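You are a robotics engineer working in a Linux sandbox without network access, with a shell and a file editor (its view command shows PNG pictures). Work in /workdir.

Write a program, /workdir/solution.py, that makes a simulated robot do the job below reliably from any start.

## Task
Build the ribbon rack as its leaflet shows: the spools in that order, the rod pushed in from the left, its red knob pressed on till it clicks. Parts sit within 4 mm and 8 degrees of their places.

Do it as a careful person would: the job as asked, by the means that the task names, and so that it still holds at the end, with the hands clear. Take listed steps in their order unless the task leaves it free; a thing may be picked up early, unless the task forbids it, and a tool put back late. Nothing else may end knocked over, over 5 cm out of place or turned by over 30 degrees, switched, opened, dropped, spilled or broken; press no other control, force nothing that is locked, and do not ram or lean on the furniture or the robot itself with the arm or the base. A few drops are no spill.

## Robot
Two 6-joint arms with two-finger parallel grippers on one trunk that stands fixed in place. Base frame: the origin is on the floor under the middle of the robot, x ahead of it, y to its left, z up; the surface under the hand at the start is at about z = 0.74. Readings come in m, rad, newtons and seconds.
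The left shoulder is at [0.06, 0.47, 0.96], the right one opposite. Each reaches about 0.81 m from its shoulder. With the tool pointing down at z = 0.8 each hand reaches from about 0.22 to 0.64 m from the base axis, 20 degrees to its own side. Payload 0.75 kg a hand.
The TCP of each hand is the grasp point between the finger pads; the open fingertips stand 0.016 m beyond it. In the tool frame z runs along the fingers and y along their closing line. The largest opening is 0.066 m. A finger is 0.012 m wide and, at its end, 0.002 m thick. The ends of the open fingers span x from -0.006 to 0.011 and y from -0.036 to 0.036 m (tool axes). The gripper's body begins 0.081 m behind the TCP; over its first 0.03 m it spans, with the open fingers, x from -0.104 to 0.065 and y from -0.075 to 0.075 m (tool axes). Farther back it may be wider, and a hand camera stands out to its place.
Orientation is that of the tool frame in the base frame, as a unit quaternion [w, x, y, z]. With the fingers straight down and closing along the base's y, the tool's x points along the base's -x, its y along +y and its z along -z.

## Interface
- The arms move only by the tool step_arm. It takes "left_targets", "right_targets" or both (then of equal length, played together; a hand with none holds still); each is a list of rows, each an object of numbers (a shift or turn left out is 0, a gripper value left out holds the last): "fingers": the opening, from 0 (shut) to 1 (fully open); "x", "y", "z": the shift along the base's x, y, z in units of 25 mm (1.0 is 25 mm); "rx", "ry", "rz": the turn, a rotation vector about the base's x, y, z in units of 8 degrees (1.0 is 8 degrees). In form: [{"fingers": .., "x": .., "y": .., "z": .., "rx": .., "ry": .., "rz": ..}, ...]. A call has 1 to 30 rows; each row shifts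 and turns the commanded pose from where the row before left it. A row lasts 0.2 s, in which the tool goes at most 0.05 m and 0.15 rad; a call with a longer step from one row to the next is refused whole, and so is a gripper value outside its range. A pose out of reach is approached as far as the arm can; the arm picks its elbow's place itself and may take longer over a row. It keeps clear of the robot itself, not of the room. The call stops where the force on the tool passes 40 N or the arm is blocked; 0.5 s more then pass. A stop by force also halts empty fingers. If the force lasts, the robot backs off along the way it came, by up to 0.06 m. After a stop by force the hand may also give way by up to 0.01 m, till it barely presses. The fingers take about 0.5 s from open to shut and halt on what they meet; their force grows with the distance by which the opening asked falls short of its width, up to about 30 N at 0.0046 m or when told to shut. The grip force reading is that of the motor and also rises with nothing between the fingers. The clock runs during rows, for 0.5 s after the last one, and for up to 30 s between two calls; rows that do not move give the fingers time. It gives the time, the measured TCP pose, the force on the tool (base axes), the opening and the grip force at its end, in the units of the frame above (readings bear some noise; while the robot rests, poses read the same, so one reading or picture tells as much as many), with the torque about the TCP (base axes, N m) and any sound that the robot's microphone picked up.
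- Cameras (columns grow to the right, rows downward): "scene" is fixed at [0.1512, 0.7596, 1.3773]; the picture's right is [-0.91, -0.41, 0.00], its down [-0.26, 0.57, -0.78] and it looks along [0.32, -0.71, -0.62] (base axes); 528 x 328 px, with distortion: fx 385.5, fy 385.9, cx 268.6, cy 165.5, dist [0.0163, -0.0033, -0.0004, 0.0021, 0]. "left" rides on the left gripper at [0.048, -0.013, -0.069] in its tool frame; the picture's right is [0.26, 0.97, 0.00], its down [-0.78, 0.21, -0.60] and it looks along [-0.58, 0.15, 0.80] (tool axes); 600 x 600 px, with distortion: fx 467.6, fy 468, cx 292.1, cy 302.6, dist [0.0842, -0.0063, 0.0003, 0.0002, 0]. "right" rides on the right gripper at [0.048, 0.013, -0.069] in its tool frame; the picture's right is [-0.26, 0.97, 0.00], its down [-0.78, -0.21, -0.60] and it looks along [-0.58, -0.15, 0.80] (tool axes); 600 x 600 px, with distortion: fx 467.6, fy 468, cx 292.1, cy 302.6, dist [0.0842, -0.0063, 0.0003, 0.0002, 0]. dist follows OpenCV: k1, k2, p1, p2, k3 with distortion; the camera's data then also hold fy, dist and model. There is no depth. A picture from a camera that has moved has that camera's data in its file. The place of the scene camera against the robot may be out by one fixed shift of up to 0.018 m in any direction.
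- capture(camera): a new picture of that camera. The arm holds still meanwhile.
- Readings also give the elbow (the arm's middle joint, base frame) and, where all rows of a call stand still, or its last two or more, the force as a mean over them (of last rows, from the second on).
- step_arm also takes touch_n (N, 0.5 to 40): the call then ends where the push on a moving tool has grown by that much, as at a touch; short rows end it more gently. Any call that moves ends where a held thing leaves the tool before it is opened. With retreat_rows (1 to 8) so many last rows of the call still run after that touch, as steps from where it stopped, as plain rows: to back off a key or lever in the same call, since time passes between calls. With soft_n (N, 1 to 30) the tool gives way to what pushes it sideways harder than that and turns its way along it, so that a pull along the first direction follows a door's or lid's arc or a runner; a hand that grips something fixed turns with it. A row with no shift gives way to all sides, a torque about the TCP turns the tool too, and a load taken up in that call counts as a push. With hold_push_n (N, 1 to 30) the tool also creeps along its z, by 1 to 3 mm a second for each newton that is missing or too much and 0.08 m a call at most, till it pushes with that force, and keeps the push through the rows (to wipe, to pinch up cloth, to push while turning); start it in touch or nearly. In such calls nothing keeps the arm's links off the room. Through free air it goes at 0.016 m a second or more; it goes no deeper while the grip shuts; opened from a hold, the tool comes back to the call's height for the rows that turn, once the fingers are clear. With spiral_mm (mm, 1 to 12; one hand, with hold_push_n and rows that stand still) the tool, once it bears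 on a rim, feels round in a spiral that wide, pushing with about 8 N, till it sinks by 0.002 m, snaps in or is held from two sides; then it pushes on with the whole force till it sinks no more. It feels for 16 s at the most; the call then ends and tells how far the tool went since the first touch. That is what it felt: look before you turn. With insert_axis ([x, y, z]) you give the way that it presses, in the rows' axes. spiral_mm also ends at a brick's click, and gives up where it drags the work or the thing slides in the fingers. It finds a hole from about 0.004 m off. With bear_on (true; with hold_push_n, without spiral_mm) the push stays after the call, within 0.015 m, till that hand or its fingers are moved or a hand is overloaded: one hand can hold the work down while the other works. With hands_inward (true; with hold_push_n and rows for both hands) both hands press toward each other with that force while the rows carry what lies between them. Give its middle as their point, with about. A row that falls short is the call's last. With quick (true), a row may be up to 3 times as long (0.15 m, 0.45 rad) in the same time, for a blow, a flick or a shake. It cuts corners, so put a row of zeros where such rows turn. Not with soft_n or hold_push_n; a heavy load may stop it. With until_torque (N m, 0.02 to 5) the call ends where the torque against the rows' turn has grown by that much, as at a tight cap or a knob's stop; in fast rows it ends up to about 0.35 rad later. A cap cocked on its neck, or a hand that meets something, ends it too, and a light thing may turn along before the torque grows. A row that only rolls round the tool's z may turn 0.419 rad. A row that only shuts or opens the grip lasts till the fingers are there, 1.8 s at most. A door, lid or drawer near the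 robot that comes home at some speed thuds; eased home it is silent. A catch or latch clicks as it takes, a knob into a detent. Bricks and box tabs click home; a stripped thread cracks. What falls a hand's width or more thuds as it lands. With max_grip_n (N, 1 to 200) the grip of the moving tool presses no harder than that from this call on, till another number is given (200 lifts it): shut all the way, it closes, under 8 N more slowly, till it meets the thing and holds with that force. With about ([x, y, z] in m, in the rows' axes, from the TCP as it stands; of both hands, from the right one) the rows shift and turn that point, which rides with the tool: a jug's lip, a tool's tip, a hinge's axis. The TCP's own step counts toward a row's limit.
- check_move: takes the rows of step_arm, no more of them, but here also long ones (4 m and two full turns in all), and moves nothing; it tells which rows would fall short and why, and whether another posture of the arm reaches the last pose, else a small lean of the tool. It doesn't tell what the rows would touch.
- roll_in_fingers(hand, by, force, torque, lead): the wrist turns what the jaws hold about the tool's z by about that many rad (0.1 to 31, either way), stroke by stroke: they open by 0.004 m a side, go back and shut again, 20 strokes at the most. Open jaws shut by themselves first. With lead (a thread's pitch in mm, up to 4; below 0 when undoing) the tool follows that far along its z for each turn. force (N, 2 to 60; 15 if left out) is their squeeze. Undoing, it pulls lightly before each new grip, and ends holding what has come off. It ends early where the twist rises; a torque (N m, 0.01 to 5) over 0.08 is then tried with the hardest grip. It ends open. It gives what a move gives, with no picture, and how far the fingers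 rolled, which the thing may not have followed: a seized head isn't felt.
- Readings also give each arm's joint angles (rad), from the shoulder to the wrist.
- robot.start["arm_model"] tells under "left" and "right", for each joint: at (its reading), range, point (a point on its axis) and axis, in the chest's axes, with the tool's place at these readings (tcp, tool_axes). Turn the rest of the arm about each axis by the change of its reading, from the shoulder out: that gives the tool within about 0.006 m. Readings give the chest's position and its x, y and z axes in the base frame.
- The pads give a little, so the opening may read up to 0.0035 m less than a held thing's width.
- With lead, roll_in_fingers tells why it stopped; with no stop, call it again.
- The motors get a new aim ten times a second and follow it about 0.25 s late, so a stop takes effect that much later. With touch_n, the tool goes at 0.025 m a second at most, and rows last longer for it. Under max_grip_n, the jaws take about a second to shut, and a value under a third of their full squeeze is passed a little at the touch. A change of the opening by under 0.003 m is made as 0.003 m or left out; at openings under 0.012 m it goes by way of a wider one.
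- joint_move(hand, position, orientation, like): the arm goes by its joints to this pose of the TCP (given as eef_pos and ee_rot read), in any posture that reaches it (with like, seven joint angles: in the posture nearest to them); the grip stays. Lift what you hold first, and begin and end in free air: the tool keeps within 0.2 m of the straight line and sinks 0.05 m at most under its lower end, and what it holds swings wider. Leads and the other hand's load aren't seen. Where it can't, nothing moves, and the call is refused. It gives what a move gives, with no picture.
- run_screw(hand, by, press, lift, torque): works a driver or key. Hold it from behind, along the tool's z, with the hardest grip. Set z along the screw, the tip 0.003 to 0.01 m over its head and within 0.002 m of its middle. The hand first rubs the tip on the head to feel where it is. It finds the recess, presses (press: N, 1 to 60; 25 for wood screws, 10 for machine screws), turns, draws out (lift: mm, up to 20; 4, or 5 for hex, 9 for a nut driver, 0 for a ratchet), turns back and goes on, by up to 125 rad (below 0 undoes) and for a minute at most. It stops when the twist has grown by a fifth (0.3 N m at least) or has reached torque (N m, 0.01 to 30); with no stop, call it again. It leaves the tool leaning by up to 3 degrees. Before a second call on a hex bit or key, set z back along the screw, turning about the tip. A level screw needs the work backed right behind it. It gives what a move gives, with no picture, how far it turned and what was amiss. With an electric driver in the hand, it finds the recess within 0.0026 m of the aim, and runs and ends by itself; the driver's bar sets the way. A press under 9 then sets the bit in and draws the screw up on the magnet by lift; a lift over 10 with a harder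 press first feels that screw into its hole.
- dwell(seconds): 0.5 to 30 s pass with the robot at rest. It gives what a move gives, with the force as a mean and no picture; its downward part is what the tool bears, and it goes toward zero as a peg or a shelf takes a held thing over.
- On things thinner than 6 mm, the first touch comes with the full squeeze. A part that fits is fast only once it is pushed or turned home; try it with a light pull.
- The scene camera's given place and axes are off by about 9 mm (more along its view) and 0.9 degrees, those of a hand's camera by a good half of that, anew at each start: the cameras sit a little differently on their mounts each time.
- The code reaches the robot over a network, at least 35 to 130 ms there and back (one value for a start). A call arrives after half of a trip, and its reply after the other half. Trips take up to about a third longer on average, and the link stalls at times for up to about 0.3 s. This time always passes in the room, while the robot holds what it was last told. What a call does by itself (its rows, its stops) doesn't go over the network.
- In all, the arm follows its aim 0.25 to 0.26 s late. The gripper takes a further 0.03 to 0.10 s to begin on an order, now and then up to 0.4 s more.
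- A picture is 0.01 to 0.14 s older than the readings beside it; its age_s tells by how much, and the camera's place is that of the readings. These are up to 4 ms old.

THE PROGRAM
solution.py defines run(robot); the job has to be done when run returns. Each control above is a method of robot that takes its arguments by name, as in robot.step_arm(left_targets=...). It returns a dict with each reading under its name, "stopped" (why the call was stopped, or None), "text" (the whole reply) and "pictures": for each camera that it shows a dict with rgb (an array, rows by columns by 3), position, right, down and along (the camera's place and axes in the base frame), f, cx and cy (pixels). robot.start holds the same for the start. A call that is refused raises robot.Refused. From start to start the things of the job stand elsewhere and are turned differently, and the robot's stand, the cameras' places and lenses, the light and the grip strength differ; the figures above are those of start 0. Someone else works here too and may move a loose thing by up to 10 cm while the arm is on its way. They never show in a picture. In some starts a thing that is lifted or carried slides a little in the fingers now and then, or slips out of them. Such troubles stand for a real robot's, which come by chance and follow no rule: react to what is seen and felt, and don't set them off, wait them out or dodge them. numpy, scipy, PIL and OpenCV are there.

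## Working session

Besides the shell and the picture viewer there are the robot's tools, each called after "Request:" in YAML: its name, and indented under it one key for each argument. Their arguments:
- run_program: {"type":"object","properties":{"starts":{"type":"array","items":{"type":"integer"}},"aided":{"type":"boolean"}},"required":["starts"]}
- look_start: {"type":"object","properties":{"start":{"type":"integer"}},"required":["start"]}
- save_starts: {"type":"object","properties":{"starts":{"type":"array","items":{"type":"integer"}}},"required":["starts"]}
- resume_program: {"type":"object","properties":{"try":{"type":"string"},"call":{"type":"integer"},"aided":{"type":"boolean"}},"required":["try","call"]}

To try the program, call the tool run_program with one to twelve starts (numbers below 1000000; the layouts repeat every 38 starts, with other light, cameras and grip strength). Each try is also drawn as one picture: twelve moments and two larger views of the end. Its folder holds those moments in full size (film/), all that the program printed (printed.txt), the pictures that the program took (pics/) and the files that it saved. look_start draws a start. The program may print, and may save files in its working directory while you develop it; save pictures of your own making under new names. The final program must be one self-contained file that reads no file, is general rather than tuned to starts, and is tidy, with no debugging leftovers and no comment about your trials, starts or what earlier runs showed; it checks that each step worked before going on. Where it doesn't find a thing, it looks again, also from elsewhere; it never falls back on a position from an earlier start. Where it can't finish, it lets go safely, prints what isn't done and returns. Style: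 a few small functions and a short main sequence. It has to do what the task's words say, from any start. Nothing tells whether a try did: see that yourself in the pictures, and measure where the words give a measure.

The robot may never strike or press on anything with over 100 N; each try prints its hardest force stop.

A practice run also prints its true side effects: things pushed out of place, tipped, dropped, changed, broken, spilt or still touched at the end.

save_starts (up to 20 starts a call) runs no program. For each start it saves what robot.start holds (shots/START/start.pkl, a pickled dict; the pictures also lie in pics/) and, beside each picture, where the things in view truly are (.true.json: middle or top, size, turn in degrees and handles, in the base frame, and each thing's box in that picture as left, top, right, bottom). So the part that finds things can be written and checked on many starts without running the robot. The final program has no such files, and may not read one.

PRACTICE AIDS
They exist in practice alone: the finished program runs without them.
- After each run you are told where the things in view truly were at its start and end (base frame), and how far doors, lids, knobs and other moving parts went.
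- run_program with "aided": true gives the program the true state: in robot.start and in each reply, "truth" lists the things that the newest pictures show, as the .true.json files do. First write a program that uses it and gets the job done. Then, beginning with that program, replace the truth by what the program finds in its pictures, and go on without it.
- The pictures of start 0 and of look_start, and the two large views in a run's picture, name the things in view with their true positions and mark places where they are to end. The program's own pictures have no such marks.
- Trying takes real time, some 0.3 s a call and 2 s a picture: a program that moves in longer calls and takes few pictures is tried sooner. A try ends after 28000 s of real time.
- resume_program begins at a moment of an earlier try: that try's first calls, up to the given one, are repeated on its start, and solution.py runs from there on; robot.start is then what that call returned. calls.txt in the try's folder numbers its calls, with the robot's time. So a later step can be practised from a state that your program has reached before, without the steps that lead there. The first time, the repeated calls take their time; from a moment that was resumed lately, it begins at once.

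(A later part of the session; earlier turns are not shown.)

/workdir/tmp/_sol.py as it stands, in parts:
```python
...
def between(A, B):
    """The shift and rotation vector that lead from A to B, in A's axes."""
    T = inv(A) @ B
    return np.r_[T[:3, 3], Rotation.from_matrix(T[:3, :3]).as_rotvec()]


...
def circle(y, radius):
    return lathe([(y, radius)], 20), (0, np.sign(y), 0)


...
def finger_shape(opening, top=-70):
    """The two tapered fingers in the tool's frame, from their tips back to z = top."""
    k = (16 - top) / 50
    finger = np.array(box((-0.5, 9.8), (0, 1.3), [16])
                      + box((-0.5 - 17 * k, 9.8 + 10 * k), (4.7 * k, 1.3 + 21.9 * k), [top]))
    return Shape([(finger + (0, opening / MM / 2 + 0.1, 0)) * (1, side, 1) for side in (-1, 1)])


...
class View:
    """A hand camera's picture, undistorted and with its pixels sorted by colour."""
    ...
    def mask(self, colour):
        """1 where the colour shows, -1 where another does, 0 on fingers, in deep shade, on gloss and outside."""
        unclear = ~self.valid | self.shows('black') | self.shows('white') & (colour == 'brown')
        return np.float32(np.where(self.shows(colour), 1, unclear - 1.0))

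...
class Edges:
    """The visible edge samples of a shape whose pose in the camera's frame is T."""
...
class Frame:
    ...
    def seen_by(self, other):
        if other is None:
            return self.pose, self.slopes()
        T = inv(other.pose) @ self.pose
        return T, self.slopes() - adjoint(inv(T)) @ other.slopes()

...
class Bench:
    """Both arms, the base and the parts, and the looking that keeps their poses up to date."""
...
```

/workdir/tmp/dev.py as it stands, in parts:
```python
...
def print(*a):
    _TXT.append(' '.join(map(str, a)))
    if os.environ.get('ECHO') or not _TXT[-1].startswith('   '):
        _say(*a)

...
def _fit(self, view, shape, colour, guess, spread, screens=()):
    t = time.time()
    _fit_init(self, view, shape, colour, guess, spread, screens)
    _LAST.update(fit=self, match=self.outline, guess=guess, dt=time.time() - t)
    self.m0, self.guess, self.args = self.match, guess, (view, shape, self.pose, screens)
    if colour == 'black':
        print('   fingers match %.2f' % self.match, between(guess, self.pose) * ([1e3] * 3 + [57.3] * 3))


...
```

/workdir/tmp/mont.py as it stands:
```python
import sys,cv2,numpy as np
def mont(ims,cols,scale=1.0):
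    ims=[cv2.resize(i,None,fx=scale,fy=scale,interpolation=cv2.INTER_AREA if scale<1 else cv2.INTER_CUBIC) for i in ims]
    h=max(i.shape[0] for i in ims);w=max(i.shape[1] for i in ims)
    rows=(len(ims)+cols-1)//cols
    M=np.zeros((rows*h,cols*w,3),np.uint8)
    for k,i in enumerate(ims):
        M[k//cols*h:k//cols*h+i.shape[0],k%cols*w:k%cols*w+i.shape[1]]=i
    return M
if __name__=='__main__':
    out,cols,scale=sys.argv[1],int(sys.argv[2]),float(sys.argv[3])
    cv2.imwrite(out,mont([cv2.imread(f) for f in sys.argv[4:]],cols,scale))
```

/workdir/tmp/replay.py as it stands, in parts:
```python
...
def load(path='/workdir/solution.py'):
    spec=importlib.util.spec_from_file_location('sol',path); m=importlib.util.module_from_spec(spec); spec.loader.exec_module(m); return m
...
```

```bash
cd /workdir; cat tmp/ov.py; awk '/== press #6/{f=1} f{print} /squeeze 2 /{if(f) exit}' runs/026_start1052/log.txt | grep -vE "end plate|spool|measuring" | cut -c1-220
```

```text
import sys,cv2,glob
sys.path.insert(0,'/workdir/tmp')
from mont import mont
idx=eval(sys.argv[2]); cols=int(sys.argv[3]) if len(sys.argv)>3 else 4; sc=float(sys.argv[4]) if len(sys.argv)>4 else 0.65
ims=[cv2.imread(f'{sys.argv[1]}/ov_{i:03d}.jpg') for i in idx]
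cv2.imwrite('/workdir/tmp/a.png',mont([i for i in ims if i is not None],cols,sc))
   == press #681 t=982 right knob tcp [506. -11. 804.] yaw 89 tilt 30 lean -0
   ov135 #684 l base             ok m 0.95 d 0.94 sh 0.44 su 0 step [-0.9 -1.6  0.1 -0.1  0.  -0. ] at [494.2  92.3 762.1] yaw 89.5 ERR [ 0.2 -2.7  0.1] (yaw -90.0 tilt 0)
   ov135 #684 l rod              NO m 0.11 d 0.96 sh 0.18 su 0 step [ 0.   0.  -0.  -0.1 -0.   0.2] at [506.1  94.9 790.7] yaw 89.5 ERR [ 0.1 -2.1 -0.3] (yaw 0.0 tilt 90)
   ov135 #684 l knob             ok m 0.75 d 0.68 sh 0.69 su 4 step [ 2.2  1.1  2.6 -0.5 -0.1 -0.2] at [503.  -54.2 861. ] yaw 89.2 ERR [-2.  -1.2 -1. ] (yaw 179.0 tilt 90)
   ov136 #685 r base             ok m 0.98 d 0.95 sh 0.16 su 7 step [ 3.2  1.6  0.5  0.1 -0.3  0.1] at [494.4  92.5 762. ] yaw 89.6 ERR [ 0.4 -2.5  0. ] (yaw -90.0 tilt 0)
   ov136 #685 r rod              NO m 1.00 d 1.00 sh 0.09 su 0 step [ 0.   0.1  0.  -0.3  0.   0.1] at [506.6  95.6 790.6] yaw 89.5 ERR [ 0.6 -1.4 -0.4] (yaw 0.0 tilt 90)
   ov136 #685 r knob             NO m 0.20 d 0.40 sh 0.74 su 3 step [ 0.6 -0.7 -0.6 -1.1  0.   0.5] at [502.5 -52.7 863.7] yaw 89.2 ERR [-2.5  0.3  0.7] (yaw 130.0 tilt 90)
   == grasp #686 t=995 left rod w 0.022 tcp [507. 192. 804.] yaw -90 tilt 25 lean -0
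   ov137 #688 l base             ok m 0.97 d 0.99 sh 0.27 su 1 step [-0.9 -0.7 -0.3  0.1  0.  -0.4] at [494.7  92.6 762. ] yaw 89.4 ERR [ 0.7 -2.4  0. ] (yaw -90.0 tilt 0)
   ov137 #688 l rod              ok m 0.98 d 0.94 sh 0.29 su 0 step [-0.1  0.1  0.  -0.1 -0.   0.1] at [506.9  95.3 790.8] yaw 89.4 ERR [ 0.9 -1.7 -0.2] (yaw 0.0 tilt 90)
   ov137 #688 l rod              ok m 0.96 d 0.94 sh 0.29 su 0 step [-0.1  0.4  0.4 -0.2 -0.   0.1] at [507.   95.7 791.6] yaw 89.5 ERR [ 1.  -1.3  0.6] (yaw 0.0 tilt 90)
   ov138 #690 l base             ok m 0.96 d 0.96 sh 0.17 su 0 step [-0.2 -0.2 -0.1 -0.  -0.  -0.1] at [494.8  92.5 762. ] yaw 89.3 ERR [ 0.8 -2.5  0. ] (yaw -90.0 tilt 0)
   ov138 #690 l rod              ok m 0.88 d 0.93 sh 0.32 su 0 step [-0.1  0.2  0.1  0.1 -0.  -0.2] at [506.5  95.8 791.6] yaw 89.2 ERR [ 0.5 -1.2  0.6] (yaw 0.0 tilt 90)
   ov138 #690 l rod              ok m 0.88 d 0.94 sh 0.32 su 0 step [-0.   0.1  0.   0.  -0.  -0.2] at [506.1  95.9 791.6] yaw 89.0 ERR [ 0.1 -1.1  0.6] (yaw 0.0 tilt 90)
   feed [ 2.8 16.6 31. ]
   feed [-1.8 12.4 29.8]
   feed [-2.7 12.7 25.5]
   feed [ 0.5 10.6 24.8]
   feed [ 1.1  9.9 24.8]
   feed [ 1.8  9.5 24.4]
   feed [ 1.6  9.5 23.3]
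   feed [ 0.8  9.6 22. ]
   feed [-0.5  9.1 18.3]
   feed [-1.9  8.3 13.6]
   feed [-2.5  8.2  9.8]
   feed [ 0.1  4.6 10. ]
   feed [0.5 3.5 6.8]
   feed [-0.   1.5  3.9]
   gripped 0.021 [ 0.6 -0.8 -0.3  0.5 -0.  -0.1]
   ov139 #707 r base             ok m 1.00 d 0.98 sh 0.16 su 1 step [ 0.7  0.9  0.6 -0.  -0.   0.1] at [495.3  93.2 762. ] yaw 89.4 ERR [ 1.3 -1.8  0. ] (yaw -90.0 tilt 0)
   jolt knob
   ov139 #707 r knob             ok m 0.56 d 0.69 sh 0.83 su 5 step [ 0.9 -4.8  1.1 -5.4  0.  -0.1] at [504.3 -42.6 788.8] yaw 89.4 ERR [-1.7 -4.6  1.8] (yaw 159.0 tilt 90)
   feed [ -2.1 -30.8  -3.1]
   feed [  1.7 -27.4   0.7]
   feed [  0.9 -25.1   1.3]
   feed [ -0.5 -23.8   0.9]
   feed [ -1.1 -21.1  -0.3]
   feed [ -0.  -18.2   0.5]
   feed [ -0.5 -15.4   0.2]
   feed [ -0.2 -13.   -0.2]
   feed [ -0.1 -10.4  -0.3]
   feed [ 0.3 -7.2 -0.1]
   feed [ 0.6 -6.7  0.3]
   feed [ 1.3 -6.1  0.4]
   feed [ 1.2 -5.7  0.6]
   feed [ 1.  -5.7  0.4]
   feed [ 1.3 -5.2  0.3]
   feed [ 1.5 -4.7  0.3]
   feed [ 1.5 -4.5  0.4]
   feed [ 1.4 -4.4  0.4]
   on [ 1.5 -7.3  1.3]
   squeeze 2 [array([1. , 0.2, 0.3]), array([-0.7,  1.2,  1.3])] 1.0 None
```

```bash
cd /workdir; grep -E " knob " runs/026_start1052/log.txt | grep -E "ov" | cut -c1-200 | head -40; python3 tmp/ov.py runs/026_start1052 "[135,136,139,147,148,151]" 3 1.0
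```

```text
   ov0 #0 l knob             ok m 0.93 d 0.78 sh 1.00 su 0 step [ 0.   0.1  0.1  0.1  0.  -0.2] at [397.2 185.1 751. ] yaw 104.3
   ov2 #3 l knob             ok m 0.89 d 0.93 sh 1.00 su 1 step [ 0.8 -3.7  0.8  0.  -0.   0.2] at [402.1 183.  751. ] yaw 103.1 ERR [ 2.1  1.  -0. ] (yaw 174.0 tilt 90)
   ov3 #5 l knob             ok m 0.61 d 0.81 sh 0.40 su 0 step [-0.   0.1 -0.1 -0.1  0.  -0. ] at [401.4 181.6 751. ] yaw 102.3 ERR [ 1.4 -0.4 -0. ] (yaw 174.0 tilt 90)
   ov4 #7 l knob             ok m 0.99 d 0.93 sh 1.00 su 0 step [-0.  -0.1  0.  -0.   0.   0.1] at [401.9 181.  751. ] yaw 102.6 ERR [ 1.9 -1.  -0. ] (yaw 174.0 tilt 90)
   ov5 #9 l knob             ok m 0.98 d 0.81 sh 1.00 su 1 step [ 0.   0.3 -0.1 -0.1 -0.  -0.1] at [402.1 179.7 750.9] yaw 102.2 ERR [ 2.1 -2.3 -0.1] (yaw 174.0 tilt 90)
   ov8 #16 r knob             ok m 1.00 d 0.86 sh 1.00 su 0 step [ 0.   0.  -0.   0.   0.   0.1] at [403.5 181.3 750.9] yaw 102.5 ERR [ 3.5 -0.7 -0.1] (yaw 174.0 tilt 90)
   ov101 #554 l knob             ok m 0.98 d 0.97 sh 1.00 su 0 step [-0.1  0.6  0.1  0.   0.  -0. ] at [400.5 179.9 751. ] yaw 102.3 ERR [ 0.5 -2.1 -0. ] (yaw 174.0 tilt 90)
   ov102 #556 l knob             ok m 1.00 d 0.87 sh 1.00 su 0 step [ 0.1  0.2 -0.1 -0.   0.   0. ] at [400.5 180.  750.9] yaw 102.3 ERR [ 0.5 -2.  -0.1] (yaw 174.0 tilt 90)
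   ov103 #558 l knob             ok m 0.97 d 0.84 sh 1.00 su 0 step [-0.1 -0.   0.1 -0.   0.  -0. ] at [400.7 180.  751. ] yaw 102.3 ERR [ 0.7 -2.  -0. ] (yaw 174.0 tilt 90)
   ov127 #627 l knob             ok m 0.91 d 0.93 sh 1.00 su 0 step [-0.  -0.   0.1  0.   0.  -0. ] at [401.  179.6 751. ] yaw 102.0 ERR [ 1.  -2.4  0. ] (yaw 174.0 tilt 90)
   ov128 #629 l knob             ok m 0.91 d 0.90 sh 1.00 su 0 step [-0.  0. -0. -0.  0. -0.] at [401.7 181.7 751. ] yaw -78.1 ERR [ 1.7 -0.3  0. ] (yaw 174.0 tilt 90)
   ov129 #631 l knob             ok m 0.92 d 0.94 sh 1.00 su 0 step [-0.6 -1.  -0.   0.   0.  -0.4] at [401.3 180.7 751. ] yaw 101.6 ERR [ 1.3 -1.3 -0. ] (yaw 174.0 tilt 90)
   ov130 #633 l knob             ok m 0.97 d 0.99 sh 1.00 su 0 step [-0.   0.1  0.   0.   0.   0.1] at [401.2 180.8 751. ] yaw 101.6 ERR [ 1.2 -1.2  0. ] (yaw 174.0 tilt 90)
   ov131 #651 l knob             ok m 0.78 d 0.98 sh 0.74 su 0 step [-0.1 -0.3  0.8  0.2 -0.   0.1] at [373.4  79.  785.3] yaw 90.2 ERR [ 0.4 -1.  -0.7] (yaw -26.0 tilt 90)
   ov132 #658 l knob             ok m 1.00 d 0.99 sh 1.00 su 1 step [ 0.7 -2.4 -0.   0.1 -0.   0.1] at [370.6  77.9 751. ] yaw 90.1 ERR [ 0.6 -1.1 -0. ] (yaw 162.0 tilt 90)
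   ov133 #661 r knob             ok m 1.00 d 0.78 sh 1.00 su 0 step [ 0.3  1.4 -0.2  0.  -0.  -0.1] at [370.7  79.4 751. ] yaw 90.0 ERR [ 0.7  0.4 -0. ] (yaw 162.0 tilt 90)
   ov134 #663 r knob             ok m 1.00 d 0.80 sh 1.00 su 0 step [-0.3  0.4 -0.   0.  -0.1 -0.1] at [370.3  79.7 751. ] yaw 89.8 ERR [ 0.3  0.7 -0. ] (yaw 162.0 tilt 90)
   ov135 #684 l knob             ok m 0.75 d 0.68 sh 0.69 su 4 step [ 2.2  1.1  2.6 -0.5 -0.1 -0.2] at [503.  -54.2 861. ] yaw 89.2 ERR [-2.  -1.2 -1. ] (yaw 179.0 tilt 90)
   ov136 #685 r knob             NO m 0.20 d 0.40 sh 0.74 su 3 step [ 0.6 -0.7 -0.6 -1.1  0.   0.5] at [502.5 -52.7 863.7] yaw 89.2 ERR [-2.5  0.3  0.7] (yaw 130.0 tilt 90)
   ov139 #707 r knob             ok m 0.56 d 0.69 sh 0.83 su 5 step [ 0.9 -4.8  1.1 -5.4  0.  -0.1] at [504.3 -42.6 788.8] yaw 89.4 ERR [-1.7 -4.6  1.8] (yaw 159.0 tilt 90)
   ov140 #746 r knob             ok m 0.50 d 0.70 sh 0.83 su 1 step [ 0.2 -0.   0.  -1.2  0.  -0.4] at [369.8 112.1 784.5] yaw 74.8 ERR [-0.2 -2.9  3.5] (yaw 72.0 tilt 95)
   ov141 #753 r knob             ok m 1.00 d 0.70 sh 1.00 su 3 step [1.  5.5 0.3 0.1 0.  1.1] at [372.1 114.3 751.1] yaw 76.1 ERR [0.1 0.3 0.1] (yaw 148.0 tilt 90)
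   ov143 #757 l knob             ok m 0.80 d 0.85 sh 1.00 su 0 step [ 0.  -0.   0.   0.1  0.  -0. ] at [371.8 112.7 751. ] yaw 76.4 ERR [-0.2 -1.3  0. ] (yaw 148.0 tilt 90)
   ov144 #759 l knob             ok m 1.00 d 0.96 sh 1.00 su 0 step [-0.   0.1 -0.6 -0.1 -0.   0.1] at [373.4 114.8 751. ] yaw -102.8 ERR [ 1.4  0.8 -0. ] (yaw 148.0 tilt 90)
   ov145 #762 r knob             ok m 1.00 d 0.83 sh 1.00 su 0 step [-1.3 -1.1 -0.1  0.  -0.  -1. ] at [371.9 113.9 750.9] yaw 76.2 ERR [-0.1 -0.1 -0.1] (yaw 148.0 tilt 90)
   ov146 #764 r knob             ok m 1.00 d 0.79 sh 1.00 su 1 step [0.4 0.5 0.8 0.  0.  0.2] at [372.4 114.3 751. ] yaw 76.4 ERR [ 0.4  0.3 -0. ] (yaw 148.0 tilt 90)
   ov147 #783 l knob             ok m 0.69 d 0.66 sh 0.69 su 2 step [ 1.9  1.   1.8 -0.1 -0.1 -0.3] at [505.9 -50.9 863.4] yaw 89.5 ERR [-2.1  1.1  0.4] (yaw 32.0 tilt 90)
   ov148 #784 r knob             NO m 0.21 d 0.41 sh 0.74 su 1 step [ 0.3 -0.6 -0.2 -0.5  0.   0.2] at [504.7 -51.3 864.4] yaw 89.4 ERR [-3.3  0.7  0.4] (yaw 32.0 tilt 90)
   ov151 #808 r knob             ok m 0.58 d 0.73 sh 0.82 su 6 step [ 0.9 -5.   1.3 -6.5  0.  -0.9] at [505.1 -41.7 788.7] yaw 88.3 ERR [-1.9 -3.7  1.7] (yaw 17.0 tilt 90)
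   ov152 #846 r knob             NO m 0.14 d 0.24 sh 0.79 su 2 step [-0.  -1.4 -0.2 -1.1 -0.  -0.1] at [368.8 110.5 784.6] yaw 75.3 ERR [-0.2  1.5  7.6] (yaw 76.0 tilt 148)
   ov153 #853 r knob             ok m 0.60 d 0.51 sh 1.00 su 11 step [  0.9 -10.7  -0.4  -0.1  -0.1  -1.6] at [368.1 101.1 750.8] yaw 73.4
   ov156 #859 l knob             ok m 0.90 d 0.76 sh 1.00 su 0 step [-0.  0.  0. -0.  0. -0.] at [369.1  99.5 750. ] yaw 69.9
   ov158 #863 l knob             ok m 0.93 d 0.79 sh 1.00 su 0 step [-0.  0. -0. -0.  0. -0.] at [369.1  99.4 750. ] yaw 88.7
   ov160 #867 l knob             ok m 0.87 d 0.69 sh 1.00 su 0 step [ 0.  0. -0. -0.  0. -0.] at [369.4  99.4 750. ] yaw 85.3
   ov162 #871 l knob             ok m 0.91 d 0.79 sh 1.00 su 0 step [ 0.  0.  0. -0.  0. -0.] at [369.4  99.1 750. ] yaw 80.4
   ov165 #878 l knob             ok m 0.91 d 0.71 sh 1.00 su 0 step [ 0.  0.  0. -0.  0. -0.] at [369.3  98.8 750. ] yaw 80.2
   ov167 #882 l knob             ok m 0.94 d 0.74 sh 1.00 su 0 step [-0. -0. -0. -0.  0. -0.] at [369.3  98.5 750. ] yaw 75.8
   ov169 #886 l knob             ok m 0.97 d 0.83 sh 1.00 su 0 step [-0.  0. -0. -0.  0. -0.] at [369.5  98.3 750. ] yaw 84.6
   ov171 #890 l knob             ok m 0.85 d 0.70 sh 1.00 su 0 step [-0.  0.  0. -0. -0. -0.] at [369.2  98.5 750. ] yaw 99.9
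   ov174 #897 l knob             ok m 0.86 d 0.71 sh 1.00 su 0 step [ 0. -0.  0. -0.  0. -0.] at [369.4  98.  750. ] yaw 75.9
```

View /workdir/tmp/a.png

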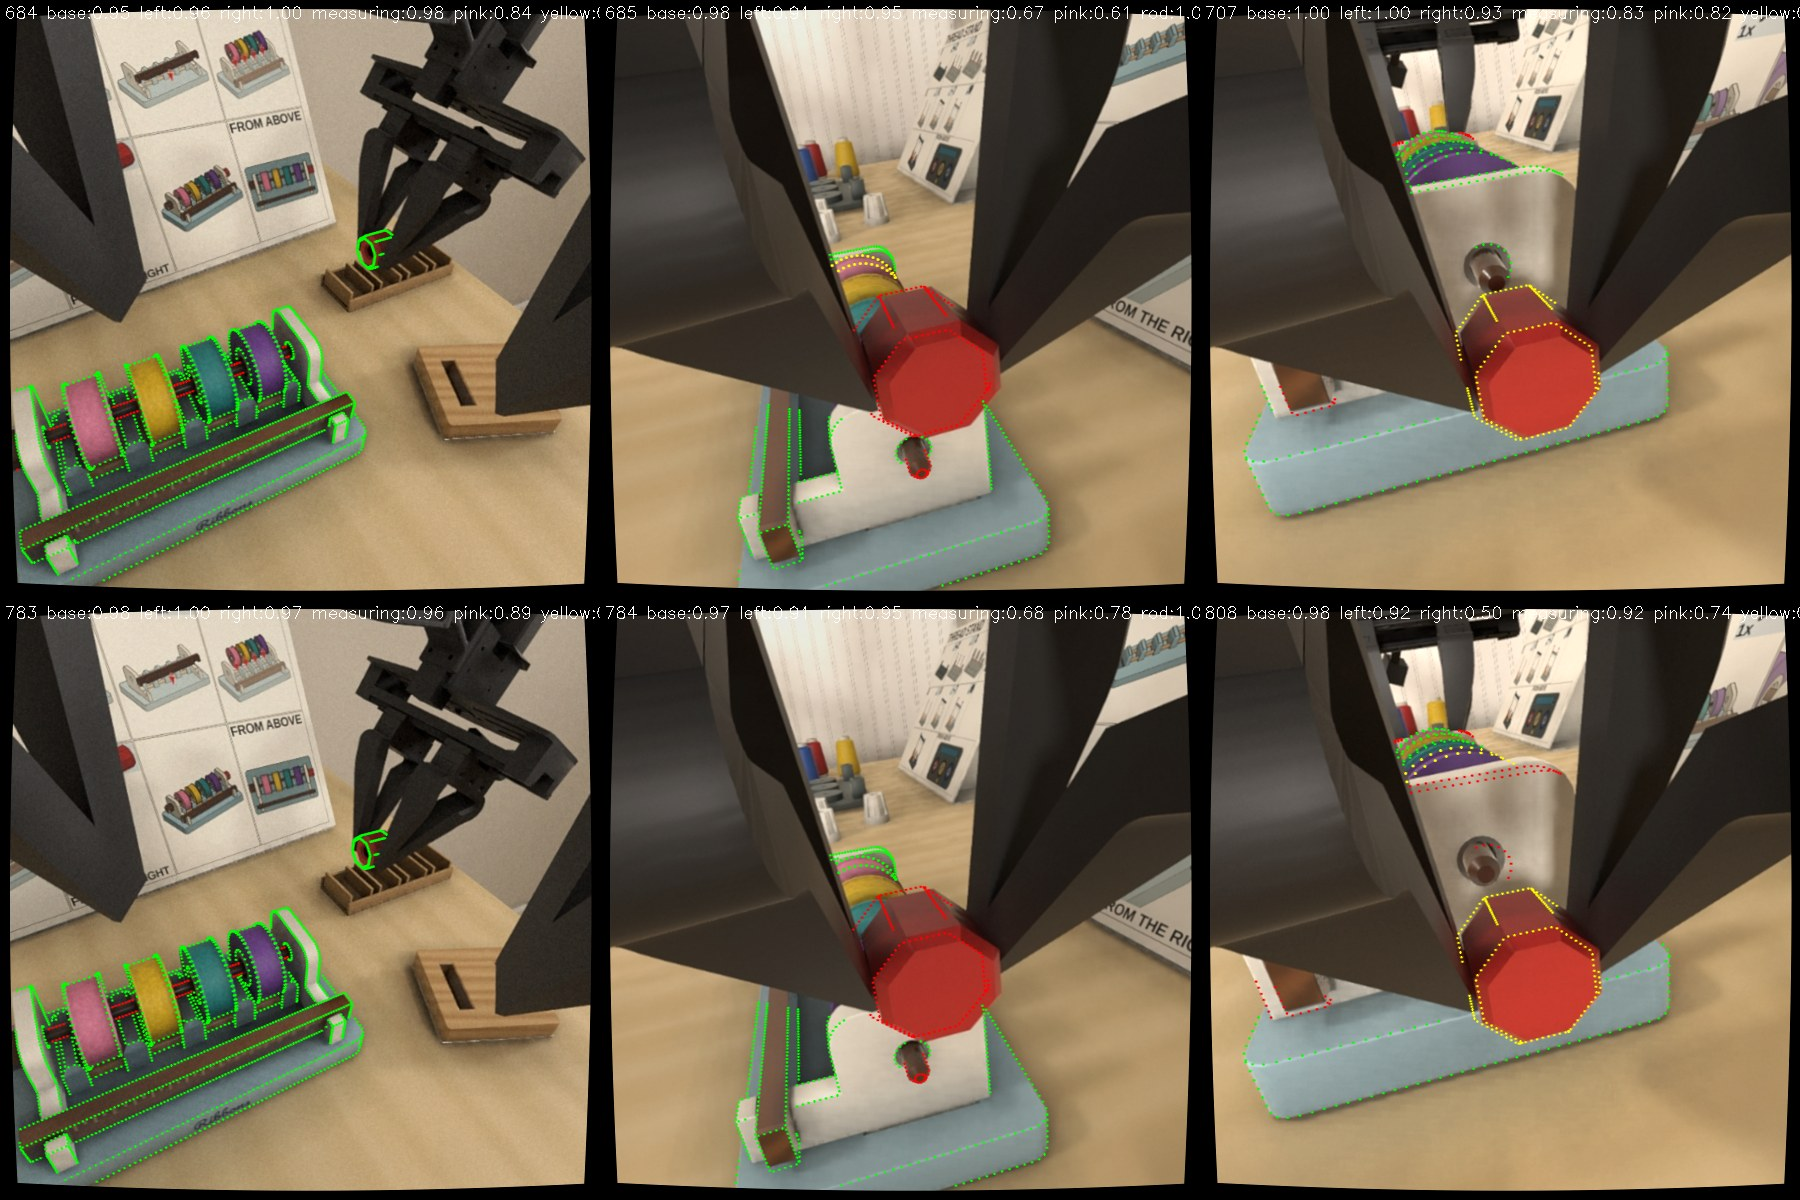

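```bash
cd /workdir; for r in runs/026_start* runs/025_start*; do echo -n "$r "; grep -E "fingers match" $r/log.txt | sed 's/fingers match//' | tr '\n' ' ' | tr -s ' '; echo; done; python3 tmp/ov.py runs/026_start1052 "[0,1]" 2 1.0
```

```text
runs/026_start1028  0.91 [-1.3 -1.43 2.74 -0.08 0.06 0.08] 0.92 [-4.24 0.13 -0.18 -0.09 -0.01 -0.04] 
runs/026_start1030  0.88 [-2.77 -2.71 5.49 0.03 0.08 0.29] 0.86 [-3.76 3.95 6.86 -0.17 -0.02 -0.13] 
runs/026_start1032  1.00 [ 5.19 -2.71 -7.06 0.04 0.27 -0.31] 0.94 [-1.14 -1.98 0.98 -0.08 0.07 0.09] 
runs/026_start1033  0.91 [ 0.37 -2.67 -0.9 -0.3 -0.03 0.58] 0.93 [-4.27 -0.47 -0.37 0.2 -0.02 -0.13] 
runs/026_start1036  0.91 [-5.41 -0.26 4.56 0.12 -0.08 0.06] 0.98 [-4.91 -0.84 -2.47 0.58 0.16 -0.5 ] 
runs/026_start1038  0.89 [-8.01 2.5 4.85 -0.08 -0.06 0. ] 0.89 [-4.62 -0.49 8.37 0.22 0.24 0.01] 
runs/026_start1042  0.98 [-5.51 4.23 -6.05 -0.09 0.1 0.16] 0.93 [-6.12 -4.21 3.96 0.4 -0.3 -0.08] 
runs/026_start1052  1.00 [ 0.66 -1.05 -14.77 -0.27 0.13 0.26] 0.76 [ 2.08 0.53 -4.28 0.04 0.27 0.65] 
runs/026_start1054  0.92 [-3.73 0.2 2.92 -0.09 0.24 0.14] 0.92 [-4.64 -1.8 2.19 -0.14 -0.12 -0.05] 
runs/026_start1057  0.90 [-1.6 -0.96 6.65 0.2 0.07 0.1 ] 1.00 [ 1.58 6.47 -6.23 0.24 0.19 -0.23] 
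runs/026_start1060  0.89 [-7.89 -0.18 2.43 -0.31 0.04 0.24] 0.92 [-5.08 -0.03 2.8 -0.17 0.15 0.12] 
runs/026_start1063  0.91 [ 3.27 -2.6 -0.72 0.33 0.1 0.06] 0.91 [-5.1 0.91 3.75 -0.16 0.14 -0.12] 
runs/025_start0  1.00 [ 3.42 -2.23 -5.54 0.14 0.3 -0.16] 1.00 [ 7.54 2.61 -8.63 -0.14 -0.01 -0.02] 
runs/025_start1  0.98 [-3.53 -1.66 -1.97 -0.44 0.26 0.03] 0.97 [ 0.24 0.06 -3.56 0.07 0.13 -0.14] 
runs/025_start13  0.91 [-0.24 -0.64 4.29 -0.22 0.32 -0.4 ] 0.96 [ 0.55 -0.57 2.92 0.21 0.32 -0.02] 
runs/025_start15  0.87 [-7.2 -4.25 2.05 0.02 -0.08 0.29] 1.00 [ 3.6 1.17 -9.23 -0.1 0.1 0.24] 
runs/025_start22  0.86 [-9.75 2.11 13.45 0.24 0.19 -0.2 ] 0.98 [ 2.3 -2.73 -2.01 0.07 0.08 0.26] 
runs/025_start25  0.91 [-3.39 -1.63 0.57 0.15 0.33 -0.08] 0.95 [-0.49 -3.87 0.19 0.16 0.23 0.16] 
runs/025_start27  1.00 [ 5.92 -4.26 -7.26 0.2 0.1 -0.11] 0.91 [-0.08 -1.98 2.65 0.13 0.23 -0.13] 
runs/025_start3  0.89 [-9.84 2.19 6.16 0.13 0.12 0.09] 0.88 [-1.97 4.23 3.3 0.16 0.37 -0.11] 
runs/025_start31  0.88 [-1.5 -3.18 4.85 0.33 0.42 -0.29] 0.94 [ 1.6 1.11 -0.38 0.08 0.17 -0.17] 
runs/025_start5  0.91 [-6.47 -2.12 0.62 0.15 0.26 -0.01] 0.89 [-5.88 1.18 5.16 0.01 0.2 -0.17] 
runs/025_start8  0.91 [ 0.63 3.17 5.77 -0.15 0.19 0.02] 0.93 [ 3.27 3.34 -1.28 -0.15 0.39 0.15] 
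runs/025_start9  1.00 [ 3.38 0.17 -9.89 -0.17 0.24 0.26] 1.00 [ 5.98 -0.61 -10.07 -0.09 0. -0.07] 
```

View /workdir/tmp/a.png

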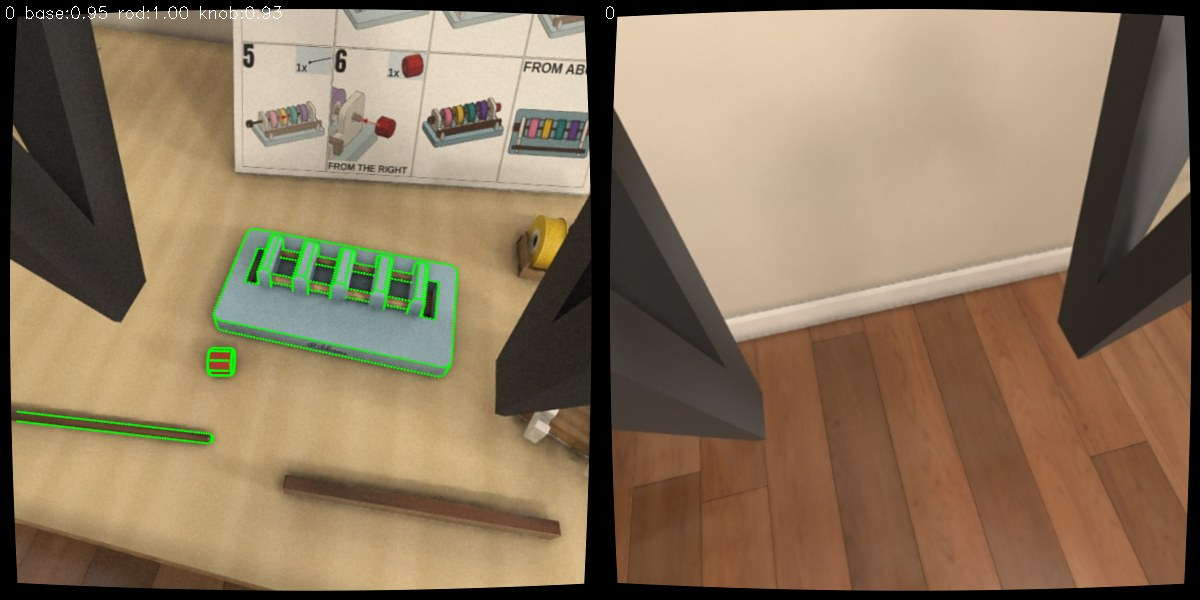

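```bash
cd /workdir; cat tmp/replay.py | head -50; cat > tmp/ff.py <<'E'
import sys,pickle,cv2,numpy as np
sys.path.insert(0,'/workdir/tmp')
from mont import mont
import glob
src=''.join(open(f).read() for f in sorted(glob.glob('/workdir/src/*.py')))
exec(src)
class R:
    Refused=Exception
ims=[]
for run in sys.argv[1:]:
    run,side=run.split(':')
    log=pickle.load(open(run+'/log.pkl','rb'))
    st=log[0][2]
    r=R(); r.start={**st,'pictures':{c:{**p,'rgb':cv2.imdecode(p['rgb'],1)} for c,p in st['pictures'].items()}}
    b=Bench(r); arm=getattr(b,side)
    v=View(r.start['pictures'][side])
    sh=finger_shape(arm.opening,-34)
    g,sl=arm.seen_by(arm.camera)
    fit,up=b.fit(arm,v,sh,'black',g,sl)
    print(run,side,fit.outline,fit.detail,(between(g,fit.pose)*([1e3]*3+[57.3]*3)).round(1))
    im=np.clip(v.rgb[...,::-1]*1.6,0,255).astype(np.uint8).copy()
    for T,col in((g,(0,0,255)),(fit.pose,(0,255,0))):
        for u in Edges(v,sh,T,()).pixels: cv2.circle(im,tuple(np.round(u*8).astype(int)),8,col,-1,cv2.LINE_AA,3)
    ims.append(im[::-1,::-1].copy())
    m=v.mask('black'); ims.append(np.dstack([np.uint8((m+1)*127)]*3)[::-1,::-1].copy())
cv2.imwrite('/workdir/tmp/a.png',mont(ims,4,0.8))
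E
python3 tmp/ff.py runs/026_start1052:right runs/026_start1052:left runs/026_start1060:right runs/026_start1057:left
```

```text
"""replay.py RUN [solution]: runs the program on the recorded replies, in /workdir/tmp/rp"""
import sys,pickle,cv2,os,glob,importlib.util,numpy as np
class Refused(Exception): pass
class End(BaseException): pass
def dec(r):
    r=dict(r); r['pictures']={c:{**p,'rgb':cv2.imdecode(p['rgb'],1)} for c,p in r.get('pictures',{}).items()}; return r
class R:
    Refused=Refused
    def __init__(s,L): s.L=L; s.i=0; s.start=dec(L[0][2])
    def __getattr__(s,name):
        def call(**kw):
            if name=='capture':
                j=s.i+1
                while j<len(s.L) and s.L[j][0]!='capture': j+=1
                if j>=len(s.L): raise End()
                if s.L[j][1]!=kw: print('CAMERA MISMATCH at',j); raise End()
                s.i=j; return dec(s.L[j][2])
            if s.i+1>=len(s.L): raise End()
            if s.L[s.i+1][0]=='capture':
                j=s.i
                while s.L[j][0]=='capture': j-=1
                return dec(s.L[j][2])
            s.i+=1; return dec(s.L[s.i][2])
        return call
def load(path='/workdir/solution.py'):
    spec=importlib.util.spec_from_file_location('sol',path); m=importlib.util.module_from_spec(spec); spec.loader.exec_module(m); return m
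if __name__=='__main__':
    L=pickle.load(open(sys.argv[1]+'/log.pkl','rb'))
    m=load(*map(os.path.abspath,sys.argv[2:3]))
    os.makedirs('/workdir/tmp/rp',exist_ok=True); os.chdir('/workdir/tmp/rp')
    for f in glob.glob('ov_*'): os.remove(f)
    try: m.run(R(L))
    except End: print('end of log')
runs/026_start1052 right 0.7555555555555555 0.6992481203007519 [ 2.1  0.5 -4.3  0.   0.3  0.6]
runs/026_start1052 left 1.0 0.9574468085106383 [  0.7  -1.1 -14.8  -0.3   0.1   0.3]
runs/026_start1060 right 0.9238095238095239 0.8597560975609756 [-5.1 -0.   2.8 -0.2  0.2  0.1]
runs/026_start1057 left 0.8962264150943396 0.8323353293413174 [-1.6 -1.   6.6  0.2  0.1  0.1]
```

View /workdir/tmp/a.png

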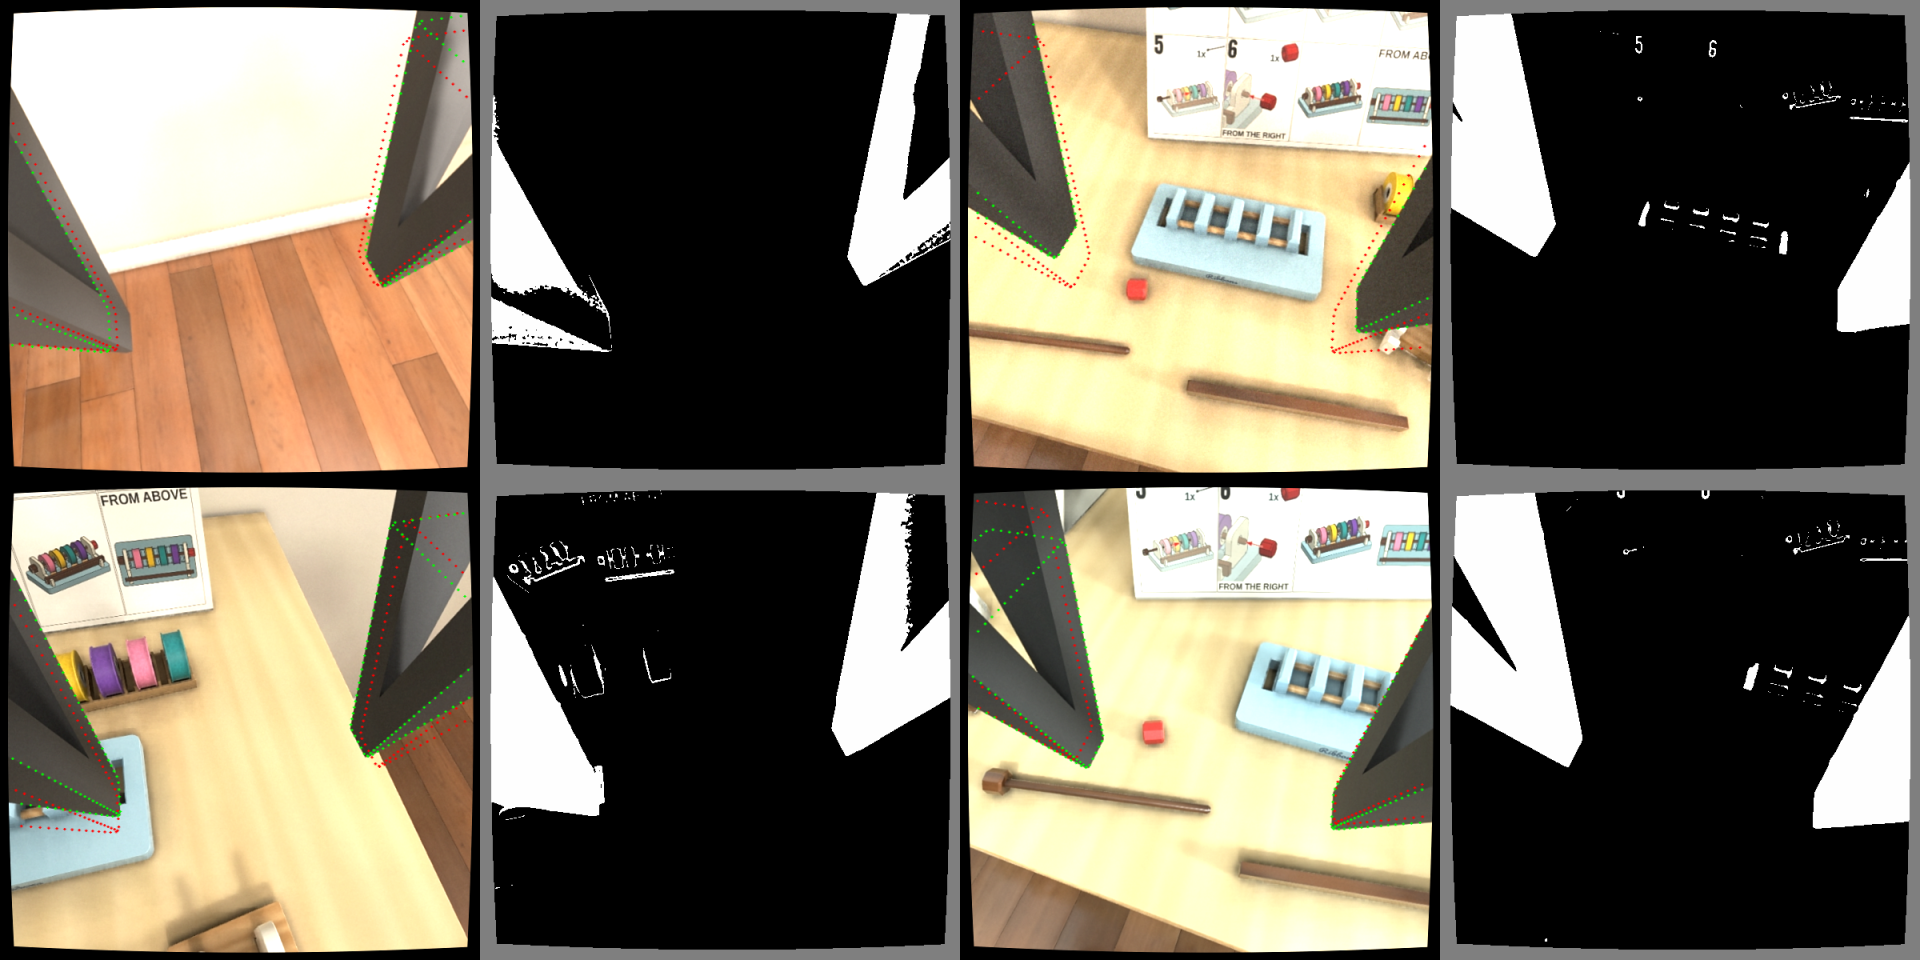

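```bash
cd /workdir; awk '/== press #7/{f=1} f{print} /squeeze 2 /{if(f) exit}' runs/026_start1060/log.txt | grep -vE "left end plate|spool|measuring" | cut -c1-220 | awk '/gripped/{g=1} g||!/feed/'; echo; for r in runs/026_start* runs/025_start*; do echo -n "$r "; grep -E "^   on |snap$" $r/log.txt | grep -v '!!' | sed -E 's/\[array.*\)\]//' | tr '\n' ' ' | tr -s ' '; echo; done
```

```text
   == press #727 t=1146 right knob tcp [456. -15. 804.] yaw 90 tilt 25 lean 0
   ov148 #730 l base             ok m 0.98 d 0.92 sh 0.46 su 0 step [ 0.7 -0.5  0.8 -0.1 -0.1  0.1] at [444.7  88.2 762. ] yaw 89.6 ERR [ 1.7 -4.8  0. ] (yaw -89.0 tilt 0)
   ov148 #730 l right end plate  ok m 0.99 d 0.98 sh 0.57 su 1 step [ 0.  -0.1 -0.2 -0.2  0.1 -0.6] at [437.6   3.  778.8] yaw 89.3 ERR [ 0.6 -4.  -0.2] (yaw -89.0 tilt 0)
   ov148 #730 l rod              NO m 0.00 d 0.94 sh 0.17 su 1 step [ 0.2  0.1  0.2 -0.6 -0.   0.6] at [454.2  91.5 791.1] yaw 88.6 ERR [-0.8 -4.5  0.1] (yaw 1.0 tilt 90)
   ov148 #730 l knob             ok m 0.79 d 0.81 sh 0.65 su 1 step [ 0.8 -0.1  1.  -0.7 -0.  -0.2] at [456.  -61.7 860.9] yaw 89.4 ERR [-2.  -3.7  0.9] (yaw -135.0 tilt 89)
   ov149 #731 r base             ok m 0.99 d 0.96 sh 0.24 su 1 step [ 0.5  0.4  0.6 -0.  -0.1  0.1] at [444.8  88.3 762. ] yaw 89.7 ERR [ 1.8 -4.7  0. ] (yaw -89.0 tilt 0)
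   ov149 #731 r right end plate  ok m 1.00 d 0.93 sh 0.23 su 0 step [-0.3  0.1  0.1  0.1 -0.2 -0. ] at [437.4   3.  778.8] yaw 89.3 ERR [ 0.4 -4.  -0.2] (yaw -89.0 tilt 0)
   ov149 #731 r rod              NO m 0.21 d 0.33 sh 0.08 su 0 step [ 0.  -0.  -0.   0.3  0.   0.1] at [454.1  91.4 791.1] yaw 88.6 ERR [-0.9 -4.6  0.1] (yaw 1.0 tilt 90)
   ov149 #731 r knob             ok m 0.78 d 0.98 sh 0.74 su 2 step [ 0.1  0.4 -0.2  2.   0.   0.3] at [457.2 -62.2 860. ] yaw 89.3 ERR [-0.8 -4.2 -0. ] (yaw -135.0 tilt 89)
   == grasp #732 t=1159 left rod w 0.022 tcp [457. 188. 804.] yaw -92 tilt 25 lean 0
   ov150 #734 l base             ok m 0.97 d 0.98 sh 0.30 su 0 step [-0.6  0.6 -0.3  0.   0.   0. ] at [444.3  88.2 762. ] yaw 89.7 ERR [ 1.3 -4.8  0. ] (yaw -89.0 tilt 0)
   ov150 #734 l right end plate  ok m 0.64 d 0.77 sh 0.42 su 0 step [ 0.1 -0.2  0.1 -0.1  0.1  0.1] at [437.2   2.9 778.9] yaw 89.4 ERR [ 0.2 -4.1 -0.1] (yaw -89.0 tilt 0)
   ov150 #734 l rod              ok m 0.56 d 0.53 sh 0.29 su 0 step [-0.2  0.1  0.  -0.1 -0.  -0.1] at [453.5  91.7 791.4] yaw 88.5 ERR [-1.5 -4.3  0.4] (yaw 1.0 tilt 90)
   ov150 #734 l rod              ok m 0.65 d 0.56 sh 0.31 su 0 step [-0.3  0.5  0.5 -0.1 -0.  -1.6] at [450.4  92.3 792. ] yaw 86.9 ERR [-4.6 -3.7  1. ] (yaw 1.0 tilt 90)
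   ov151 #736 l base             ok m 0.92 d 0.97 sh 0.23 su 1 step [-0.6  0.6  0.1 -0.  -0.   0. ] at [443.9  88.6 762. ] yaw 89.8 ERR [ 0.9 -4.4  0. ] (yaw -89.0 tilt 0)
   ov151 #736 l right end plate  ok m 0.71 d 0.80 sh 0.26 su 0 step [-0.1 -0.   0.2 -0.2 -0.1 -0.1] at [436.6   3.3 778.8] yaw 89.3 ERR [-0.4 -3.7 -0.2] (yaw -89.0 tilt 0)
   ov151 #736 l rod              ok m 0.59 d 0.57 sh 0.32 su 0 step [-0.   0.1  0.1  0.1 -0.  -0.2] at [449.6  92.7 791.8] yaw 86.7 ERR [-5.4 -3.3  0.8] (yaw 1.0 tilt 90)
   ov151 #736 l rod              ok m 0.61 d 0.57 sh 0.32 su 0 step [ 0.  -0.   0.   0.1 -0.  -0.1] at [449.4  92.7 791.7] yaw 86.6 ERR [-5.6 -3.3  0.7] (yaw 1.0 tilt 90)
   gripped 0.0214 [ 0.4  0.5  0.   0.1 -0.1 -0.2]
   ov152 #753 r base             ok m 1.00 d 0.98 sh 0.17 su 2 step [ 0.3 -0.5  0.3 -0.  -0.1  0.4] at [444.   88.3 762. ] yaw 90.1 ERR [ 2.  -4.7  0. ] (yaw -89.0 tilt 0)
   ov152 #753 r right end plate  NO m 0.14 d 0.14 sh 0.25 su 0 step [-0.2 -0.1  0.2 -0.1  0.   0.1] at [437.2   2.9 778.9] yaw 89.7 ERR [ 1.2 -5.1 -3.1] (yaw -89.0 tilt 4)
   ov152 #753 r knob             ok m 0.80 d 0.96 sh 0.73 su 0 step [-0.1  0.  -0.1  0.6  0.   0.1] at [454.7 -38.8 791.1] yaw 89.9 ERR [-1.3 -4.8  0.1] (yaw -112.0 tilt 88)
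   feed [ -1.1 -22.   -1. ]
   feed [ -0.1 -20.2  -0.3]
   feed [  0.3 -18.2   0.5]
   feed [  0.1 -15.   -0.1]
   feed [  0.  -11.2   0.4]
   feed [ 0.8 -9.4 -0.7]
   feed [ 0.5 -8.  -0.8]
   feed [ 1.  -6.4  0.1]
   feed [ 0.1 -6.3 -1.7]
   feed [-0.3 -6.3 -1.6]
   feed [-0.4 -6.2 -0.9]
   feed [ 0.2 -6.   0.4]
   feed [ 1.  -5.4  0.1]
   feed [ 1.8 -5.4 -0.6]
   feed [ 1.8 -5.1 -0.6]
   on [ 1.4 -7.8  1.3]
   squeeze 2 [array([ 0.5,  1.8, -0.8]), array([0.1, 0.1, 0.4])] -1.7 None

runs/026_start1028  on [ 0.6 -2.3 3. ] squeeze 14 2.1 snap 
runs/026_start1030  on [-0. -3.7 0.7] squeeze 12 2.0 snap 
runs/026_start1032  on [-0.4 -1.1 1. ] squeeze 14 1.9 snap 
runs/026_start1033  on [ 1.6 -3.9 -0. ] squeeze 14 4.1 snap 
runs/026_start1036  on [-2. -2.8 1.6] squeeze 14 2.2 snap 
runs/026_start1038  on [ 1.1 -3. 0.9] squeeze 14 2.7 snap 
runs/026_start1042  on [-1.3 -2.5 2.1] squeeze 12 1.8 snap 
runs/026_start1052  on [ 1.5 -7.3 1.3] on [ 1.5 -11. 0.6] on [ 2.1 -10.8 1.1] 
runs/026_start1054  on [-1.1 -2.2 1.2] squeeze 12 1.6 snap 
runs/026_start1057 
runs/026_start1060  on [ 1.4 -7.8 1.3] on [-0.5 -0.8 2.9] squeeze 14 2.5 snap 
runs/026_start1063  on [-0.5 -2.5 0.8] squeeze 14 3.5 snap 
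runs/025_start0  on [ 3.4 -4.3 1. ] squeeze 14 3.3 snap 
runs/025_start1  on [ 1.8 -5.7 0.3] squeeze 14 6.2 snap 
runs/025_start13  on [-0.3 -3.5 0.7] squeeze 14 2.4 snap 
runs/025_start15  on [-0.1 -2.3 1.2] squeeze 14 1.6 snap 
runs/025_start22  on [ 0.9 -3.2 1. ] squeeze 14 3.0 snap 
runs/025_start25  on [ 3.1 -1.2 1.5] squeeze 14 0.7 snap 
runs/025_start27  on [-0.1 -2.8 0.7] squeeze 14 1.9 snap 
runs/025_start3  on [ 1.5 -1.2 3.3] squeeze 14 0.6 snap 
runs/025_start31 
runs/025_start5  on [ 0.2 -3.8 0.7] squeeze 14 4.1 snap 
runs/025_start8  on [ 0.8 -7.1 -0.1] squeeze 12 9.0 snap 
runs/025_start9  on [ 1. -3.8 0.6] squeeze 14 2.8 snap 
```

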